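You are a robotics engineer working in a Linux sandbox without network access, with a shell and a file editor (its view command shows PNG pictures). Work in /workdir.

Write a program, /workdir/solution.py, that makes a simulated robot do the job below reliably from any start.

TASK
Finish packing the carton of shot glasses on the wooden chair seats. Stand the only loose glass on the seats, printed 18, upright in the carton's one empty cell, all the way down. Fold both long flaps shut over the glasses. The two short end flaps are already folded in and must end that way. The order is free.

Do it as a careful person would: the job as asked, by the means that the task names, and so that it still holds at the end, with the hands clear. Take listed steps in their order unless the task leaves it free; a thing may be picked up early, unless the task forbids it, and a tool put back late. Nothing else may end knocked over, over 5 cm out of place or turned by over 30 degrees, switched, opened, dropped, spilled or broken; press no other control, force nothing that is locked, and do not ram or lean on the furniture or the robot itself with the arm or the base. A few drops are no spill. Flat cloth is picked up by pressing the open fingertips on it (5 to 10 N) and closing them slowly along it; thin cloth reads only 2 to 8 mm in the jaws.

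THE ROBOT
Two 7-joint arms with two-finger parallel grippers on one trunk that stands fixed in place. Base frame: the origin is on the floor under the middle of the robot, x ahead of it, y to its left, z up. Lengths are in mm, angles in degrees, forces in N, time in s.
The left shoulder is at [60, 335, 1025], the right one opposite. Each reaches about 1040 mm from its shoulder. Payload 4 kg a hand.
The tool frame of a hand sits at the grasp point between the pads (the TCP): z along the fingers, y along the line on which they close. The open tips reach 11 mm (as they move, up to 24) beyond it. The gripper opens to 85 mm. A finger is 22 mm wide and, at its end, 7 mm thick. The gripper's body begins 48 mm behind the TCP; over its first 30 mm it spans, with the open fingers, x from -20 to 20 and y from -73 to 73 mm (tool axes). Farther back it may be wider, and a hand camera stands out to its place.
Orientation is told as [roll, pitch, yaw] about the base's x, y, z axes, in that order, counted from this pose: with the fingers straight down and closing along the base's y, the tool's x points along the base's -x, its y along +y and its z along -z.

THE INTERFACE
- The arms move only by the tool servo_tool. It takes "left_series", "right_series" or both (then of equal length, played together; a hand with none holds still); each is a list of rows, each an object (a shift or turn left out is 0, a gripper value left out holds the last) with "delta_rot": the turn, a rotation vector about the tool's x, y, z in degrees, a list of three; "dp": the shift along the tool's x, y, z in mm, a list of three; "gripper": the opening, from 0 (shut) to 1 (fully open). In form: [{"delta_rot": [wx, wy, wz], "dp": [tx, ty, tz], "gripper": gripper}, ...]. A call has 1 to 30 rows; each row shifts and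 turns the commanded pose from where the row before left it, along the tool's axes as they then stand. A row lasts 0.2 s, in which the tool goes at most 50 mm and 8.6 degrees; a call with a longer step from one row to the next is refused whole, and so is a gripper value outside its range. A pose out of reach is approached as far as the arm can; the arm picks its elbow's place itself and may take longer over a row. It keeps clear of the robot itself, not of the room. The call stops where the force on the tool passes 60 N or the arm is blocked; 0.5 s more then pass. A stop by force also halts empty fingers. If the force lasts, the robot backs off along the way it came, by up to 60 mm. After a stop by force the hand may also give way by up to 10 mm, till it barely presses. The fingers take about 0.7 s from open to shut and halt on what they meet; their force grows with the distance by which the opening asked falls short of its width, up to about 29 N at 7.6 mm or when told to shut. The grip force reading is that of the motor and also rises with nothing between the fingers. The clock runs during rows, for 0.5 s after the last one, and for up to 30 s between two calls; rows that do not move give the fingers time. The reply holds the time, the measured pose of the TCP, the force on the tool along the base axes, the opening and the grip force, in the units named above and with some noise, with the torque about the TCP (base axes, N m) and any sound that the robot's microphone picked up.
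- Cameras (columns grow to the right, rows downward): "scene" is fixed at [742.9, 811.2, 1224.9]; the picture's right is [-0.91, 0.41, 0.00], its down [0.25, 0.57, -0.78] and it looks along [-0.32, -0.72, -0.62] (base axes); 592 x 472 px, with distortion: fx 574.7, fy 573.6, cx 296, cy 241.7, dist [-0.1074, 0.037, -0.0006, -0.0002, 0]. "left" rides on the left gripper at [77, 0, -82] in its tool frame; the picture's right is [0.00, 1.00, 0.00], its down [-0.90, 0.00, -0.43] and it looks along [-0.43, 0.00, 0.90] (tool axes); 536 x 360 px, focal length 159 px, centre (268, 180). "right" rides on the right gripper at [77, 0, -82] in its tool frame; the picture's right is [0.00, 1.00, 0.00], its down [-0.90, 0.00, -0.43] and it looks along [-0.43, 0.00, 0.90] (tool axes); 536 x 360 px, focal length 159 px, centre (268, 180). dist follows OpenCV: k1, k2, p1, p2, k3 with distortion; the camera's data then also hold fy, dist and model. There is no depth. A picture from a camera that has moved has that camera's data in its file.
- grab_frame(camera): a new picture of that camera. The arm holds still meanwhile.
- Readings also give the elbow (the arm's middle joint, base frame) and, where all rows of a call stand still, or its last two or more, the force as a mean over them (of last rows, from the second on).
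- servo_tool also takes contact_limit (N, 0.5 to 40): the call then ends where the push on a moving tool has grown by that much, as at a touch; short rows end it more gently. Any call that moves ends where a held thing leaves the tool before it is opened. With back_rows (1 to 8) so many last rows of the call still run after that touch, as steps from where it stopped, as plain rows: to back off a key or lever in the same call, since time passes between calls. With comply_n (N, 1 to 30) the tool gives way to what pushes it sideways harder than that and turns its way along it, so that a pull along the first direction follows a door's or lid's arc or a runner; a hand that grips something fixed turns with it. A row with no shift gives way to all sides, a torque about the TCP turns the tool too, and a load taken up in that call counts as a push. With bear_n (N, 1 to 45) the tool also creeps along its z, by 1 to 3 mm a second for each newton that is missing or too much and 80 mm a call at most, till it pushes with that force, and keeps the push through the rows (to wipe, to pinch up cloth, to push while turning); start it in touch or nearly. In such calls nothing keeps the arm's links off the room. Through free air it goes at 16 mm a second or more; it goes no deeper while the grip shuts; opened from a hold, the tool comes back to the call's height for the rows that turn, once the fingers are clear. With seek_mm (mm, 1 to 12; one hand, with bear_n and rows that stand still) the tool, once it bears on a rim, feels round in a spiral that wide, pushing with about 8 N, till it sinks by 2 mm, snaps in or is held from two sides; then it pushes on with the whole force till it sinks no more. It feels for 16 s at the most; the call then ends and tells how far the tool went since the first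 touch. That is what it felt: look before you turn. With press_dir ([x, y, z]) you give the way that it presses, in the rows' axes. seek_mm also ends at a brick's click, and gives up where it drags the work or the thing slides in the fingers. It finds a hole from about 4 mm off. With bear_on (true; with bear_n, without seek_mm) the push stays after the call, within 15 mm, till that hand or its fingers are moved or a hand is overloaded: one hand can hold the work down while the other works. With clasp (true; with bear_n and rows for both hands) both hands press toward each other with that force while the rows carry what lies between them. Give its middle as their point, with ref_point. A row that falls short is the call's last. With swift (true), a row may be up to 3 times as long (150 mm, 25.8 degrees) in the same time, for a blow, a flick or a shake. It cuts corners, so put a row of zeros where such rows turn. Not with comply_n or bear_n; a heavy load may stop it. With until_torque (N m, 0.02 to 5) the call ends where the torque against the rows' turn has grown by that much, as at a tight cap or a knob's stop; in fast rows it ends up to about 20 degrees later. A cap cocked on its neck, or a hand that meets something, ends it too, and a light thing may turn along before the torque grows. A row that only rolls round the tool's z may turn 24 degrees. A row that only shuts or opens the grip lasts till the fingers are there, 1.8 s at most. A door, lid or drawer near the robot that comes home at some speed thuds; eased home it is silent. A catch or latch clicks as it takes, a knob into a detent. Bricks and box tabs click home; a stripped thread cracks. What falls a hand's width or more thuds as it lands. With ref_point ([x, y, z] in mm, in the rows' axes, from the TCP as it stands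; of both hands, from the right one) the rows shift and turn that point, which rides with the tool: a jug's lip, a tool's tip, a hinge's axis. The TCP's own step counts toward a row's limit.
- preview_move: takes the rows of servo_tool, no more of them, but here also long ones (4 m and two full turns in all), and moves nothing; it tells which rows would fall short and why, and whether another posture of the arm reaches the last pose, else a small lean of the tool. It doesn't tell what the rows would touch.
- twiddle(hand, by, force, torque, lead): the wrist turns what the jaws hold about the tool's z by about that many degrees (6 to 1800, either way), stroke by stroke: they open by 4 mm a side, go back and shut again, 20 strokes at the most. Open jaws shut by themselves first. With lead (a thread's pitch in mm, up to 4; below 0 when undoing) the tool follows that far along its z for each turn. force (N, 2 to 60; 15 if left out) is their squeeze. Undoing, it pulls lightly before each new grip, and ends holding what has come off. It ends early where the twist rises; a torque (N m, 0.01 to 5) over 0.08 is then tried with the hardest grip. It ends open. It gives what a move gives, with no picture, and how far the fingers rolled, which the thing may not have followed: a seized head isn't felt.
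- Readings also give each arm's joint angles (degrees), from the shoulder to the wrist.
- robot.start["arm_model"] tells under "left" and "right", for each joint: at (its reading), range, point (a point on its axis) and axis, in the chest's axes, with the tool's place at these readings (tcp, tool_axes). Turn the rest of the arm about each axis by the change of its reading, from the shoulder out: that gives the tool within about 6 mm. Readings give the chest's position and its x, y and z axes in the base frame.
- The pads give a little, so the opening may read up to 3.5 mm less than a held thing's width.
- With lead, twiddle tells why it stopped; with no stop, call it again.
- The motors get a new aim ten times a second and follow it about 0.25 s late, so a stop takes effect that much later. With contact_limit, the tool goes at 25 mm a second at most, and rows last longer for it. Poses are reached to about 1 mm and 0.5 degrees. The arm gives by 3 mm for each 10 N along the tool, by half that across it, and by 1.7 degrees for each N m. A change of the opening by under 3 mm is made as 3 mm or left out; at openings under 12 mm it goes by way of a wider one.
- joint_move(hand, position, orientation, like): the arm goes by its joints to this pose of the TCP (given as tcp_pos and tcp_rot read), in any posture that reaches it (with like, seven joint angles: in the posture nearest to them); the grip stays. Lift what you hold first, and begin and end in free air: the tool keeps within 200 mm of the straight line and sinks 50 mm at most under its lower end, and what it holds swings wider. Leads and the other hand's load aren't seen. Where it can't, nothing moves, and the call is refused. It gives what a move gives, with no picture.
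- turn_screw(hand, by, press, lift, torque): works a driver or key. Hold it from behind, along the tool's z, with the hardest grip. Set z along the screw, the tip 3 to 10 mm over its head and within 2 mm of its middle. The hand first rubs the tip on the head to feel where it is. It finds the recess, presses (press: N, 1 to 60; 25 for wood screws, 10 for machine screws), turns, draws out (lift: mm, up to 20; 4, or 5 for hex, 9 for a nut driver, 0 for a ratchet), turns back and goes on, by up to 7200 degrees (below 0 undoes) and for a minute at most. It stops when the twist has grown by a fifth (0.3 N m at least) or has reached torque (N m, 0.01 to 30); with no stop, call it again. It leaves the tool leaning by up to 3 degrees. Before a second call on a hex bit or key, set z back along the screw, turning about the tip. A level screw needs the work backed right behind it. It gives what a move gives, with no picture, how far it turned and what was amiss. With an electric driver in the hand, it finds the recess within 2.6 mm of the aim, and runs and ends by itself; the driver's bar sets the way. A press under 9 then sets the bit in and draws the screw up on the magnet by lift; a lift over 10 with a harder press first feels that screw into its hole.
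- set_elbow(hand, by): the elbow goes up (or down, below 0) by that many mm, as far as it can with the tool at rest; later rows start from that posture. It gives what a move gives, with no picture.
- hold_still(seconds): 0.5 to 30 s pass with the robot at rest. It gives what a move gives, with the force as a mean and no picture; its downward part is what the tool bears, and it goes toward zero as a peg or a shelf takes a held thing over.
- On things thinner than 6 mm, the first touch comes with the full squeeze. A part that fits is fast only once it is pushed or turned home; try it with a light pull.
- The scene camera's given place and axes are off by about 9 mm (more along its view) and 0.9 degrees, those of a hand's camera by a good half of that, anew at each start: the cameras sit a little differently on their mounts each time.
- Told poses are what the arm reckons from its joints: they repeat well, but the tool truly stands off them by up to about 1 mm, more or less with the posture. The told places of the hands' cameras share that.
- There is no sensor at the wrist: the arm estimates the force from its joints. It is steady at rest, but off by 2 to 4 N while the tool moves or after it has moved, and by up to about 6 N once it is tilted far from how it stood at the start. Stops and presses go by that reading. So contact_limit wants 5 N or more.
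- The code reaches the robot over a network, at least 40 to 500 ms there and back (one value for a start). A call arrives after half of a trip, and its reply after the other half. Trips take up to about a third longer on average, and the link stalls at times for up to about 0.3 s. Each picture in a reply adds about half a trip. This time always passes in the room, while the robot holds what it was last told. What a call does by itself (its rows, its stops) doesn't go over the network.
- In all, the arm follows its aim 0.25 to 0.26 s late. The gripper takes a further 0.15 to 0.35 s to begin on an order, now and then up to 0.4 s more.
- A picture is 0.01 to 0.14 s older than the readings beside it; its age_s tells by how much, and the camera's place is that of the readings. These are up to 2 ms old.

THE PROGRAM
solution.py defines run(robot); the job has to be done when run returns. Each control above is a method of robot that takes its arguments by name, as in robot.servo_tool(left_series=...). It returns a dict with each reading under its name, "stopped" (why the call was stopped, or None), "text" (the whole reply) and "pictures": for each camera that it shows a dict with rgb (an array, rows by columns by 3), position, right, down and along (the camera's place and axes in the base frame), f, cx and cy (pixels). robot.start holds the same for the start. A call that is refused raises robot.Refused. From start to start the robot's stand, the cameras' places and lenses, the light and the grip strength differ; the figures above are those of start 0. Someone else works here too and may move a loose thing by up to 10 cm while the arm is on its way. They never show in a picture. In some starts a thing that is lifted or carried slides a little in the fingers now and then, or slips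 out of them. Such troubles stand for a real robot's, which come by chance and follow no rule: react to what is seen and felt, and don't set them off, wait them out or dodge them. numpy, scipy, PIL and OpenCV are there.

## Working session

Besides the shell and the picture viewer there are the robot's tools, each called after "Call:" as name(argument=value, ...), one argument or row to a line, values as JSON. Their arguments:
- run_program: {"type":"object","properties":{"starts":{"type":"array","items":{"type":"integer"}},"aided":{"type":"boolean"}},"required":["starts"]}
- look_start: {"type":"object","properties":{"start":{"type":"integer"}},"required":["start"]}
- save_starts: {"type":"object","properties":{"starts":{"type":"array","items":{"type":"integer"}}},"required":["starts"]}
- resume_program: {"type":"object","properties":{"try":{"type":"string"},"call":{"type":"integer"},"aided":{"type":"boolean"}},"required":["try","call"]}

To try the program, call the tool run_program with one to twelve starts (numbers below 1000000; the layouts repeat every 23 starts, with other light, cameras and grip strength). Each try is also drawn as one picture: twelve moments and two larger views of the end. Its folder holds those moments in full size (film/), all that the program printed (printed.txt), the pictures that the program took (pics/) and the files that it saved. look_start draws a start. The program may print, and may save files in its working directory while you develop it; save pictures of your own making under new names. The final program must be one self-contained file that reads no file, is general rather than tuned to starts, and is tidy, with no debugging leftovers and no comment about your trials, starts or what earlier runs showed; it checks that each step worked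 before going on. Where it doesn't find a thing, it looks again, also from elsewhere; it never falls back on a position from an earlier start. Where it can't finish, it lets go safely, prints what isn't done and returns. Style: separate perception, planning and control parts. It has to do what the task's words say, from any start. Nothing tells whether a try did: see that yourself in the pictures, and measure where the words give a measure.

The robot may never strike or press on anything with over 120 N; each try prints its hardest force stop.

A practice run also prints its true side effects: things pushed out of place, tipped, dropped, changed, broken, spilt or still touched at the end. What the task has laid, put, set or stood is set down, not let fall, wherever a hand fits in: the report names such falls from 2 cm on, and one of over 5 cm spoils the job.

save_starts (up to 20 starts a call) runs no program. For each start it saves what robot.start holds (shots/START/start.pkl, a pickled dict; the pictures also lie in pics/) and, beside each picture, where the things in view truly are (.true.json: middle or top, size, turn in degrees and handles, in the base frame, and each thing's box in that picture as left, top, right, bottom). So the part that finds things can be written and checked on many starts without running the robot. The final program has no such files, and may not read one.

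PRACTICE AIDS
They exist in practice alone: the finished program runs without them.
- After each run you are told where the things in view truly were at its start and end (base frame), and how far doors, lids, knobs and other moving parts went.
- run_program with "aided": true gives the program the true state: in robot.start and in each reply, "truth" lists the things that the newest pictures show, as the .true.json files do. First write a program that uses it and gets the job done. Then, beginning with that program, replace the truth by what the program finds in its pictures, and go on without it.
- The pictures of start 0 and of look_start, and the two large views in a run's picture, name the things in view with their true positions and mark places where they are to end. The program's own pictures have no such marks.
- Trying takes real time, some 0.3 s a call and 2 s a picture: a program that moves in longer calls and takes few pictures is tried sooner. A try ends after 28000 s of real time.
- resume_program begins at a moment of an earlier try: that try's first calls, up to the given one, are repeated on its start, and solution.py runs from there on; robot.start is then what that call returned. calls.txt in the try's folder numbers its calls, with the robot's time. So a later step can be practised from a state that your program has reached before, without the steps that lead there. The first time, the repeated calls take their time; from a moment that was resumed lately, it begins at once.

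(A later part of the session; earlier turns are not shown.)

View /workdir/runs/004_start2/film.png

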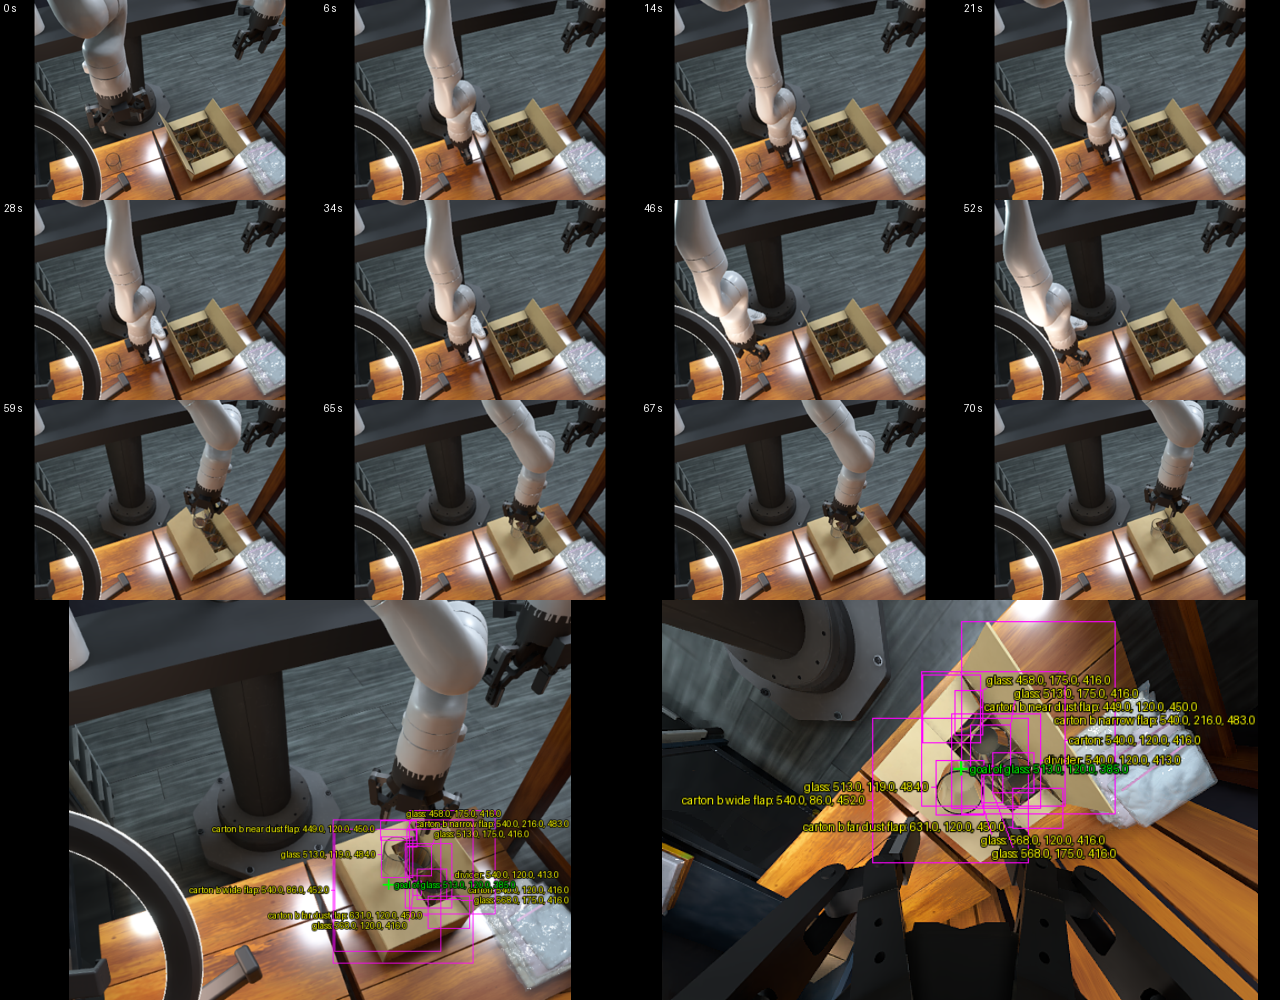

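```bash
cd /workdir; cat > dev/lib0.py <<'E'
import numpy as np, cv2, pickle
from scipy.spatial.transform import Rotation as Rot
R0=np.diag([-1.,1.,-1.])
def rpy(r=0,p=0,y=0): return Rot.from_euler('xyz',[r,p,y],degrees=True).as_matrix()@R0
class Rig:
    def __init__(s,robot):
        s.r=robot; s.last=robot.start; s.log=[]
        s.cmd={h:s.pose(h) for h in('left','right')}
    def pose(s,h):
        return np.array(s.last[h+'_tcp_pos'],float), rpy(*s.last[h+'_tcp_rot'])
    def rows(s,p,R,p1,R1,step=40,rstep=8,grip=None):
        rv=Rot.from_matrix(R.T@R1).as_rotvec()
        n=int(max(1,np.ceil(np.linalg.norm(p1-p)/step),np.ceil(np.degrees(np.linalg.norm(rv))/rstep)))
        out=[];d=(p1-p)/n;dR=Rot.from_rotvec(rv/n).as_matrix()
        for i in range(n):
            row={'dp':(R.T@d).tolist(),'delta_rot':np.degrees(rv/n).tolist()}
            if grip is not None: row['gripper']=grip
            out.append(row);R=R@dR
        return out
    def go(s,h,p1,R1=None,step=40,rstep=8,grip=None,quiet=False,**kw):
        p,R=s.cmd[h]
        if R1 is None:R1=R
        p1=np.array(p1,float)
        rows=s.rows(p,R,p1,R1,step,rstep,grip)
        for i in range(0,len(rows),30):
            s.last=s.r.servo_tool(**{h+'_series':rows[i:i+30]},**kw)
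            if s.last['stopped']:break
        pm,Rm=s.pose(h)
        k=1 if s.last['stopped'] else 0.3
        s.cmd[h]=(p1+k*(pm-p1),R1@Rot.from_rotvec(0.3*Rot.from_matrix(R1.T@Rm).as_rotvec()).as_matrix())
        if not quiet: s.show(h,p1)
        return s.last
    def show(s,h,tag=''):
        l=s.last
        print(np.round(tag,1) if not isinstance(tag,str) else tag,'->',l['time_s'],l[h+'_tcp_pos'],l[h+'_tcp_rot'],'F',l[h+'_force'],'o',l[h+'_opening'],l[h+'_gripper_force'],(l['stopped'] or '')[:70],[x for x in l['text'].split('\n') if 'sound' in x or 'heard' in x],flaps(l))
    def grip(s,h,g):
        s.last=s.r.servo_tool(**{h+'_series':[{'gripper':g}]}); s.show(h,'grip')
    def pic(s,c,tag=''):
        l=s.r.grab_frame(camera=c)
        s.log.append((tag,c,l,s.last)); 
        pickle.dump(s.log,open('log.pkl','wb'))
        return l
def flaps(l):
    return {t['name'][9:12]:t['now'] for t in l.get('truth',[]) if ('flap' in t['name'] and 'dust' not in t['name']) or 'head' in t['name']}
def gl(l,p):
    return min([(t['centre'],t['tilt']) for t in l['truth'] if t['name']=='glass'],key=lambda t:np.linalg.norm(np.array(t[0][:2])-p[:2]))
E
cat > dev/e3.py <<'E'
def run(robot):
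    g=Rig(robot)
    C=np.array([540,119.5,452.]); G=C+[-50,-319.5,-8]
    g.go('left',[450,330,750],rpy())
    Ry=rpy(0,0,-45)
    g.go('right',G+[0,0,150],Ry)
    g.go('right',G+[0,0,50],Ry)
    g.go('right',G+[0,0,10],Ry,step=15)
    g.grip('right',0.3); g.pic('right','held')
    g.go('right',G+[0,0,190],Ry,step=20); print(gl(g.pic('right','lifted'),G))
    K=C+[-27.5,0.5,0]
    g.go('right',K+[0,0,182],Ry,step=30); g.pic('right','over')
    g.go('right',K+[0,0,75],Ry,step=20);print(gl(g.pic('right','over2'),K))
    for z in (50,30,15,5):
        g.go('right',K+[0,0,z],Ry,step=3,contact_limit=6);print(gl(g.last,K))
    print(gl(g.pic('right','in'),K))
    g.grip('right',0.66);print(gl(g.pic('right','rel'),K))
    g.go('right',K+[0,0,150],Ry,step=20);print(gl(g.pic('right','end'),K))
    g.go('right',C+[0,-160,150],rpy(),grip=0);g.pic('scene')
    g.go('right',C+[0,-160,100],rpy())
    for y in range(-125,0,10):
        g.go('right',C+[0,y,100],rpy(),step=5)
    g.last=robot.hold_still(seconds=5);g.show('right')
    g.go('right',C+[0,0,150],rpy());g.pic('right')
    g.go('right',C+[0,-200,200],rpy())
    g.go('left',C+[0,150,150],rpy(),grip=0)
    g.go('left',C+[0,150,70],rpy())
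    for y in range(115,20,-10):
        g.go('left',C+[0,y,70],rpy(),step=5)
    g.go('left',C+[0,0,150],rpy());g.pic('left')
    g.last=robot.hold_still(seconds=20);g.show('left')
E
cat dev/lib0.py dev/e3.py > solution.py
```

```text
(no output)
```

Call:
run_program(
  starts=[2],
  aided=true,
)

```text
start 2: the program ran to its end; ended at 88 s after 56 calls; force stops 0; side effects: none; picture: runs/005_start2/film.png
truly, at the start (base frame, mm): glass middle [490.0, -200.0, 413.0], turned 180.0 degrees; carton B second row middle cell top [513.0, 120.0, 385.0], turned 180.0 degrees; carton b wide flap middle [540.0, 18.0, 499.0], turned to 112.0 degrees (shut 0.0, open 170.0); carton b narrow flap middle [540.0, 216.0, 483.0], turned to 112.0 degrees (shut 0.0, open 170.0); ring light head middle [652.0, -335.0, 813.0], turned to 0.0 degrees (shut -55.0, open 8.0); right wooden chair middle [660.0, -239.0, 495.0], turned 178.0 degrees; carton b near dust flap middle [449.0, 120.0, 450.0], turned to -0.0 degrees (shut 0.0, open 125.0); ring light middle [678.0, -309.0, 556.0], turned 180.0 degrees; glass middle [458.0, 175.0, 416.0], turned 120.0 degrees; glass middle [513.0, 175.0, 416.0], turned 37.0 degrees; glass middle [513.0, 65.0, 416.0], turned -173.0 degrees; glass middle [568.0, 65.0, 416.0], turned -115.0 degrees; glass middle [458.0, 65.0, 416.0], turned -18.0 degrees; glass middle [568.0, 175.0, 416.0], turned -109.0 degrees; glass middle [623.0, 65.0, 416.0], turned -33.0 degrees; glass middle [458.0, 120.0, 416.0], turned -144.0 degrees
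truly, at the end (base frame, mm): glass middle [513.0, 120.0, 416.0], turned -180.0 degrees; carton B second row middle cell top [513.0, 120.0, 385.0], turned 180.0 degrees; carton b wide flap middle [540.0, 69.0, 490.0], turned to 48.4 degrees (shut 0.0, open 170.0); carton b narrow flap middle [540.0, 179.0, 474.0], turned to 42.7 degrees (shut 0.0, open 170.0); carton b near dust flap middle [449.0, 120.0, 450.0], turned to -0.0 degrees (shut 0.0, open 125.0); carton b far dust flap middle [631.0, 120.0, 450.0], turned to -0.0 degrees (shut 0.0, open 125.0); divider middle [540.0, 120.0, 413.0], turned 180.0 degrees; glass middle [568.0, 120.0, 416.0], turned -118.0 degrees; carton middle [540.0, 120.0, 416.0], turned 180.0 degrees; glass middle [513.0, 175.0, 416.0], turned 37.0 degrees; glass middle [568.0, 175.0, 416.0], turned -109.0 degrees; glass middle [458.0, 120.0, 416.0], turned -144.0 degrees; glass middle [623.0, 120.0, 416.0], turned 96.0 degrees; glass middle [458.0, 175.0, 416.0], turned 120.0 degrees; glass middle [623.0, 175.0, 416.0], turned 33.0 degrees; left wooden chair middle [678.0, 184.0, 495.0], turned 178.0 degrees
truly, parts that move: carton b wide flap turns from 0 (shut) to 170 (open) degrees: 112 at the start, 48.4 to 112 on the way, 48.4 at the end; carton b narrow flap turns from 0 (shut) to 170 (open) degrees: 112 at the start, 42.7 to 112 on the way, 42.7 at the end; ring light head turns from -55 (shut) to 8 (open) degrees: 0 at the start, 0 to 0 on the way, 0 at the end; carton b near dust flap turns from 0 (shut) to 125 (open) degrees: -0 at the start, -0 to -0 on the way, -0 at the end; carton b far dust flap turns from 0 (shut) to 125 (open) degrees: -0 at the start, -0 to -0 on the way, -0 at the end
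, -0.1] F [-0.2, -0.3, 0.7] o 0.0 22.9  [] {'wid': 50.0, 'nar': 112.0}
[540.  104.5 552. ] -> 42.2 [539.8, 104.8, 551.5] [0.2, 0.1, -0.1] F [1.1, -0.3, 0.2] o 0.0 22.2  [] {'wid': 48.5, 'nar': 112.0}
[540.  114.5 552. ] -> 43.1 [539.9, 114.8, 552.0] [0.2, 0.1, -0.1] F [0.5, -0.9, 0.3] o 0.0 22.7  [] {'wid': 48.5, 'nar': 112.0}
 -> 48.9 [539.8, 114.4, 551.8] [0.2, 0.1, -0.1] F [0.7, -1.0, 0.4] o 0.0 22.7  [] {'wid': 48.5, 'nar': 112.0}
[540.  119.5 602. ] -> 49.8 [540.6, 119.1, 603.0] [-0.1, 0.1, -0.2] F [1.4, 1.4, -0.8] o 0.0 22.2  [] {'wid': 48.5, 'nar': 112.0}
[540.  -80.5 652. ] -> 51.7 [539.5, -79.4, 653.1] [0.1, 0.1, -0.1] F [0.0, -0.3, -0.2] o 0.0 22.0  [] {'wid': 48.5, 'nar': 112.0, 't h': 0.0}
[540.  269.5 602. ] -> 53.8 [539.5, 269.6, 602.1] [0.1, 0.2, -0.1] F [2.2, 0.9, -2.4] o 0.0 20.5  [] {'wid': 48.5, 'nar': 112.0}
[540.  269.5 522. ] -> 55.1 [540.5, 269.2, 522.1] [-0.2, -0.1, -0.1] F [1.0, -0.5, -1.3] o 0.0 20.5  [] {'wid': 48.5, 'nar': 112.0}
[540.  234.5 522. ] -> 57.1 [539.8, 234.9, 522.1] [-0.1, -0.1, -0.1] F [1.9, 2.2, 0.5] o 0.0 21.2  [] {'wid': 48.5, 'nar': 106.1}
[540.  224.5 522. ] -> 58.3 [539.8, 224.1, 522.3] [-0.1, -0.1, -0.1] F [1.3, -0.4, -1.1] o 0.0 20.4  [] {'wid': 48.4, 'nar': 96.6}
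[540.  214.5 522. ] -> 59.2 [539.8, 213.9, 521.8] [-0.1, 0.0, -0.1] F [1.0, 1.2, -1.4] o 0.0 20.7  [] {'wid': 48.4, 'nar': 87.7}
[540.  204.5 522. ] -> 60.2 [539.8, 204.3, 522.3] [-0.2, -0.1, -0.1] F [0.7, 0.9, -2.1] o 0.0 20.2  [] {'wid': 48.4, 'nar': 78.2}
[540.  194.5 522. ] -> 61.2 [540.3, 194.2, 522.3] [-0.1, -0.1, -0.1] F [0.1, 1.2, -0.1] o 0.0 20.5  [] {'wid': 48.4, 'nar': 68.8}
[540.  184.5 522. ] -> 62.2 [540.0, 184.0, 521.8] [0.2, -0.1, 0.0] F [1.0, 0.1, 0.0] o 0.0 20.4  [] {'wid': 48.4, 'nar': 59.4}
[540.  174.5 522. ] -> 63.1 [540.0, 174.8, 522.0] [0.2, -0.1, 0.0] F [1.8, 1.6, -0.9] o 0.0 20.3  [] {'wid': 48.4, 'nar': 52.3}
[540.  164.5 522. ] -> 64.3 [540.3, 164.2, 522.1] [0.2, -0.1, -0.1] F [-0.1, 0.7, -0.1] o 0.0 20.4  [] {'wid': 48.4, 'nar': 45.7}
[540.  154.5 522. ] -> 65.3 [540.3, 154.8, 522.0] [0.2, -0.1, 0.0] F [0.0, -0.5, -2.0] o 0.0 20.1  [] {'wid': 48.4, 'nar': 42.8}
[540.  144.5 522. ] -> 66.5 [539.6, 144.7, 522.2] [0.2, -0.1, 0.0] F [-0.1, 0.7, -1.0] o 0.0 19.9  [] {'wid': 48.4, 'nar': 42.7}
[540.  119.5 602. ] -> 67.6 [539.8, 119.6, 601.6] [-0.2, 0.2, 0.0] F [0.7, 0.6, 0.1] o 0.0 20.0  [] {'wid': 48.4, 'nar': 42.7}
 -> 88.3 [540.1, 119.4, 601.6] [-0.2, 0.3, 0.0] F [0.3, 1.0, 0.0] o 0.0 20.2  [] {'wid': 48.4, 'nar': 42.7}
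```

```bash
cd /workdir; cut -c1-220 runs/005_start2/printed.txt
```

```text
[450. 330. 750.] -> 1.3 [449.6, 329.9, 750.2] [0.0, -0.1, -0.2] F [1.0, 0.2, -1.8] o 85.2 0.0  [] {'wid': 112.0, 'nar': 112.0, 't h': 0.0}
[ 490. -200.  594.] -> 3.0 [490.9, -200.4, 594.7] [0.0, 0.1, -45.0] F [1.7, 0.7, 1.0] o 85.2 0.1  [] {'wid': 112.0, 'nar': 112.0, 't h': 0.0}
[ 490. -200.  494.] -> 4.2 [490.2, -199.3, 493.1] [-0.1, 0.1, -44.8] F [-0.4, -0.6, 1.1] o 85.2 0.1  [] {'wid': 112.0, 'nar': 112.0}
[ 490. -200.  454.] -> 5.4 [489.7, -199.8, 454.6] [-0.1, 0.1, -44.8] F [-0.9, -0.8, -1.1] o 85.2 0.1  [] {'wid': 112.0, 'nar': 112.0}
grip -> 6.8 [489.5, -199.7, 454.1] [-0.1, 0.0, -44.8] F [-0.8, -1.1, -0.9] o 48.8 27.9  [] {'wid': 112.0, 'nar': 112.0}
[ 490. -200.  634.] -> 9.3 [489.9, -199.6, 635.1] [-0.1, 0.1, -44.8] F [3.0, 1.1, -1.3] o 48.8 27.5  [] {'wid': 112.0, 'nar': 112.0, 't h': 0.0}
([491.0, -200.0, 594.0], 0)
[512.5 120.  634. ] -> 12.4 [512.5, 120.5, 633.9] [0.2, 0.1, -45.3] F [1.1, 0.7, -0.4] o 48.4 27.7  [] {'wid': 112.0, 'nar': 112.0}
[512.5 120.  527. ] -> 14.3 [513.1, 120.4, 528.1] [0.3, 0.1, -45.3] F [1.2, -1.3, -1.2] o 48.4 28.2  [] {'wid': 112.0, 'nar': 112.0}
([513.0, 120.0, 498.0], 1)
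[512.5 120.  502. ] -> 16.8 [512.7, 119.4, 502.0] [-0.1, 0.0, -45.0] F [-0.6, 0.0, -0.3] o 48.4 27.4  [] {'wid': 112.0, 'nar': 112.0}
([513.0, 120.0, 472.0], 1)
[512.5 120.  482. ] -> 18.7 [512.8, 119.7, 481.7] [-0.1, 0.0, -45.0] F [-0.5, -1.0, -0.6] o 48.4 27.4  [] {'wid': 112.0, 'nar': 112.0}
([513.0, 120.0, 452.0], 1)
[512.5 120.  467. ] -> 20.5 [512.7, 119.6, 466.7] [-0.1, 0.0, -45.0] F [0.7, -2.3, -0.4] o 48.4 27.3  [] {'wid': 112.0, 'nar': 112.0}
([513.0, 120.0, 437.0], 1)
[512.5 120.  457. ] -> 22.1 [513.7, 120.0, 462.3] [0.0, 0.0, -45.0] F [1.2, -2.0, 0.2] o 48.4 27.5 stopped in row 4 (right hand): the force on the tool changed by as muc [] {'wid': 112.0, 'nar': 112.0}
([514.0, 120.0, 432.0], 1)
([514.0, 120.0, 432.0], 1)
grip -> 23.4 [513.2, 119.6, 462.3] [-0.1, -0.1, -45.0] F [0.3, -1.3, -0.1] o 56.8 0.1  [] {'wid': 112.0, 'nar': 112.0}
([513.0, 120.0, 416.0], 0)
[512.5 120.  602. ] -> 25.5 [511.3, 119.2, 602.0] [-0.1, -0.1, -45.0] F [2.2, -0.7, -0.4] o 56.8 0.0  [] {'wid': 112.0, 'nar': 112.0}
([513.0, 120.0, 416.0], 0)
[540.  -40.5 602. ] -> 27.6 [540.2, -40.2, 602.9] [-0.1, -0.1, 0.2] F [0.6, -0.2, 1.2] o 0.0 22.7  [] {'wid': 112.0, 'nar': 112.0}
[540.  -40.5 552. ] -> 28.7 [540.9, -39.9, 552.1] [-0.1, -0.1, 0.2] F [2.1, -0.7, -1.7] o 0.0 22.6  [] {'wid': 112.0, 'nar': 112.0}
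[540.   -5.5 552. ] -> 30.6 [539.9, -5.3, 552.0] [-0.2, -0.1, 0.2] F [0.2, -0.3, -1.3] o 0.0 22.4  [] {'wid': 106.1, 'nar': 112.0}
[540.    4.5 552. ] -> 31.6 [540.0, 4.9, 552.7] [-0.1, -0.1, -0.3] F [1.5, -0.8, -0.5] o 0.0 22.7  [] {'wid': 100.0, 'nar': 112.0}
[540.   14.5 552. ] -> 32.6 [539.8, 14.6, 551.6] [-0.1, -0.1, -0.3] F [1.8, 0.1, 0.5] o 0.0 23.0  [] {'wid': 94.3, 'nar': 112.0}
[540.   24.5 552. ] -> 33.6 [539.8, 24.0, 551.8] [0.1, 0.4, 0.2] F [3.0, -0.6, 1.6] o 0.0 22.5  [] {'wid': 88.8, 'nar': 112.0}
[540.   34.5 552. ] -> 34.8 [540.1, 34.7, 552.1] [0.0, -0.2, 0.2] F [1.2, 0.0, 1.7] o 0.0 22.2  [] {'wid': 81.7, 'nar': 112.0}
[540.   44.5 552. ] -> 35.7 [539.2, 44.7, 552.4] [-0.1, -0.1, 0.2] F [0.2, -1.8, 1.9] o 0.0 22.8  [] {'wid': 75.6, 'nar': 112.0}
[540.   54.5 552. ] -> 36.7 [539.6, 54.6, 551.1] [-0.1, -0.1, 0.2] F [-0.2, -1.5, 2.3] o 0.0 22.0  [] {'wid': 69.3, 'nar': 112.0}
[540.   64.5 552. ] -> 37.7 [540.1, 64.4, 552.4] [0.1, 0.1, -0.1] F [-0.8, -2.4, 1.9] o 0.0 22.5  [] {'wid': 63.7, 'nar': 112.0}
[540.   74.5 552. ] -> 38.8 [540.0, 74.4, 551.6] [0.2, 0.1, -0.1] F [0.1, -2.0, 0.5] o 0.0 22.2  [] {'wid': 58.3, 'nar': 112.0}
[540.   84.5 552. ] -> 40.0 [540.1, 85.0, 552.2] [0.2, 0.1, -0.1] F [-1.0, -0.1, -0.1] o 0.0 23.3  [] {'wid': 54.1, 'nar': 112.0}
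[540.   94.5 552. ] -> 41.0 [540.6, 93.8, 552.6] [0.2, 0.1, -0.1] F [-0.2, -0.3, 0.7] o 0.0 22.9  [] {'wid': 50.0, 'nar': 112.0}
[540.  104.5 552. ] -> 42.2 [539.8, 104.8, 551.5] [0.2, 0.1, -0.1] F [1.1, -0.3, 0.2] o 0.0 22.2  [] {'wid': 48.5, 'nar': 112.0}
[540.  114.5 552. ] -> 43.1 [539.9, 114.8, 552.0] [0.2, 0.1, -0.1] F [0.5, -0.9, 0.3] o 0.0 22.7  [] {'wid': 48.5, 'nar': 112.0}
 -> 48.9 [539.8, 114.4, 551.8] [0.2, 0.1, -0.1] F [0.7, -1.0, 0.4] o 0.0 22.7  [] {'wid': 48.5, 'nar': 112.0}
[540.  119.5 602. ] -> 49.8 [540.6, 119.1, 603.0] [-0.1, 0.1, -0.2] F [1.4, 1.4, -0.8] o 0.0 22.2  [] {'wid': 48.5, 'nar': 112.0}
[540.  -80.5 652. ] -> 51.7 [539.5, -79.4, 653.1] [0.1, 0.1, -0.1] F [0.0, -0.3, -0.2] o 0.0 22.0  [] {'wid': 48.5, 'nar': 112.0, 't h': 0.0}
[540.  269.5 602. ] -> 53.8 [539.5, 269.6, 602.1] [0.1, 0.2, -0.1] F [2.2, 0.9, -2.4] o 0.0 20.5  [] {'wid': 48.5, 'nar': 112.0}
[540.  269.5 522. ] -> 55.1 [540.5, 269.2, 522.1] [-0.2, -0.1, -0.1] F [1.0, -0.5, -1.3] o 0.0 20.5  [] {'wid': 48.5, 'nar': 112.0}
[540.  234.5 522. ] -> 57.1 [539.8, 234.9, 522.1] [-0.1, -0.1, -0.1] F [1.9, 2.2, 0.5] o 0.0 21.2  [] {'wid': 48.5, 'nar': 106.1}
[540.  224.5 522. ] -> 58.3 [539.8, 224.1, 522.3] [-0.1, -0.1, -0.1] F [1.3, -0.4, -1.1] o 0.0 20.4  [] {'wid': 48.4, 'nar': 96.6}
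[540.  214.5 522. ] -> 59.2 [539.8, 213.9, 521.8] [-0.1, 0.0, -0.1] F [1.0, 1.2, -1.4] o 0.0 20.7  [] {'wid': 48.4, 'nar': 87.7}
[540.  204.5 522. ] -> 60.2 [539.8, 204.3, 522.3] [-0.2, -0.1, -0.1] F [0.7, 0.9, -2.1] o 0.0 20.2  [] {'wid': 48.4, 'nar': 78.2}
[540.  194.5 522. ] -> 61.2 [540.3, 194.2, 522.3] [-0.1, -0.1, -0.1] F [0.1, 1.2, -0.1] o 0.0 20.5  [] {'wid': 48.4, 'nar': 68.8}
[540.  184.5 522. ] -> 62.2 [540.0, 184.0, 521.8] [0.2, -0.1, 0.0] F [1.0, 0.1, 0.0] o 0.0 20.4  [] {'wid': 48.4, 'nar': 59.4}
[540.  174.5 522. ] -> 63.1 [540.0, 174.8, 522.0] [0.2, -0.1, 0.0] F [1.8, 1.6, -0.9] o 0.0 20.3  [] {'wid': 48.4, 'nar': 52.3}
[540.  164.5 522. ] -> 64.3 [540.3, 164.2, 522.1] [0.2, -0.1, -0.1] F [-0.1, 0.7, -0.1] o 0.0 20.4  [] {'wid': 48.4, 'nar': 45.7}
[540.  154.5 522. ] -> 65.3 [540.3, 154.8, 522.0] [0.2, -0.1, 0.0] F [0.0, -0.5, -2.0] o 0.0 20.1  [] {'wid': 48.4, 'nar': 42.8}
[540.  144.5 522. ] -> 66.5 [539.6, 144.7, 522.2] [0.2, -0.1, 0.0] F [-0.1, 0.7, -1.0] o 0.0 19.9  [] {'wid': 48.4, 'nar': 42.7}
[540.  119.5 602. ] -> 67.6 [539.8, 119.6, 601.6] [-0.2, 0.2, 0.0] F [0.7, 0.6, 0.1] o 0.0 20.0  [] {'wid': 48.4, 'nar': 42.7}
 -> 88.3 [540.1, 119.4, 601.6] [-0.2, 0.3, 0.0] F [0.3, 1.0, 0.0] o 0.0 20.2  [] {'wid': 48.4, 'nar': 42.7}
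```

```bash
cd /workdir; cat > dev/e4.py <<'E'
import sys,io
def run(robot):
    out=sys.stdout; sys.stdout=open('long.txt','w')
    try: msg=job(robot)
    finally: sys.stdout.close(); sys.stdout=out
    print(msg)
def loose(l,C):
    a=[t for t in l['truth'] if t['name']=='glass' and (abs(t['centre'][1]-C[1])>90 or abs(t['centre'][0]-C[0])>120) and t['centre'][2]<600]
    return (np.array(a[0]['centre'])+[0,0,31],a[0]['tilt']) if a else (None,None)
def job(robot):
    g=Rig(robot);msg=[]
    T={t['name']:t for t in robot.start['truth']}
    C=(np.array(T['carton b wide flap']['pivot'])+T['carton b narrow flap']['pivot'])/2;C[1]+=.5
    G,_=loose(robot.start,C)
    g.go('left',[450,C[1]+250,770],rpy())
    for i,(d,r) in enumerate([((40,0,170),(0,0,0)),((20,-50,140),(0,0,-60)),((-50,-50,140),(0,0,-125)),((-30,-10,150),(22,0,-45)),((10,-70,150),(-22,0,-45)),((10,-25,125),(0,0,-45))]):
        g.go('right',C+d,rpy(*r)); g.pic('right',f'c{i}')
    Ry=rpy(0,0,-45)
    g.go('right',C+[-20,-200,200],Ry); g.pic('right','over')
    for z in (150,70,35):
        for k in range(3):
            g.go('right',G+[0,0,z],Ry); G2,_=loose(g.pic('right',f'g{z}'),C)
            if G2 is None or np.linalg.norm(G2-G)<3: break
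            msg.append(f'moved at {z}: {G2-G}'); G=G2
    g.go('right',G+[0,0,10],Ry,step=15)
    g.grip('right',0.3); g.pic('right','held')
    def off(tag):
        p,_=g.pose('right'); c,t=gl(g.last,p); 
        a=min([t for t in g.last['truth'] if t['name']=='glass'],key=lambda t:np.linalg.norm(np.array(t['centre'])-p+[0,0,40]))
        msg.append(f"{tag}{np.round(rpy(0,0,-45).T@(np.array(a['centre'])-p)).astype(int).tolist()}t{a['tilt']}o{g.last['right_opening']}"+(g.last['stopped'] or '')[:90])
    off('g')
    g.go('right',G+[0,0,185],Ry,step=20); off('l');g.pic('right','lifted')
    K=C+[-27.5,0,0]
    g.go('right',K+[0,0,177],Ry,step=30); off('c');g.pic('right','carried')
    if g.last['right_opening']<40:
        g.go('right',C+[-20,-200,200],Ry); g.pic('right','lost'); g.pic('scene','lost'); return msg
    g.go('right',K+[0,0,85],Ry,step=20);off('d');g.pic('right','above')
    g.go('right',K+[0,0,5],Ry,step=4,contact_limit=6);g.pic('right','in'); msg.append(g.last['right_tcp_pos'][2])
    g.grip('right',0.66)
    g.go('right',K+[10,-10,125],Ry,step=20);msg.append(gl(g.pic('right','placed'),K))
    for h,sg,L in(('right',-1,100),('left',1,66)):
        r=L-18
        def tcp(a):
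            a=np.radians(a); return C+[0,sg*(83.5-r*np.cos(a)+8*np.sin(a)),r*np.sin(a)+24+2]
        g.go(h,C+[0,sg*150,140],rpy(),grip=0)
        g.go(h,[C[0],C[1]+sg*150,tcp(90)[2]],rpy())
        for a in (90,75,60,45,30,15,6): g.go(h,tcp(a),step=12)
        g.go(h,tcp(0)-[0,0,6],step=2,contact_limit=6); msg.append((g.last[h+'_tcp_pos'][2],flaps(g.last)))
        g.go(h,C+[40,0,170],grip=1);g.pic(h,'flap')
        g.go(h,C+[-40,sg*250,280])
    return msg
E
cat dev/lib0.py dev/e4.py > solution.py
```

```text
(no output)
```

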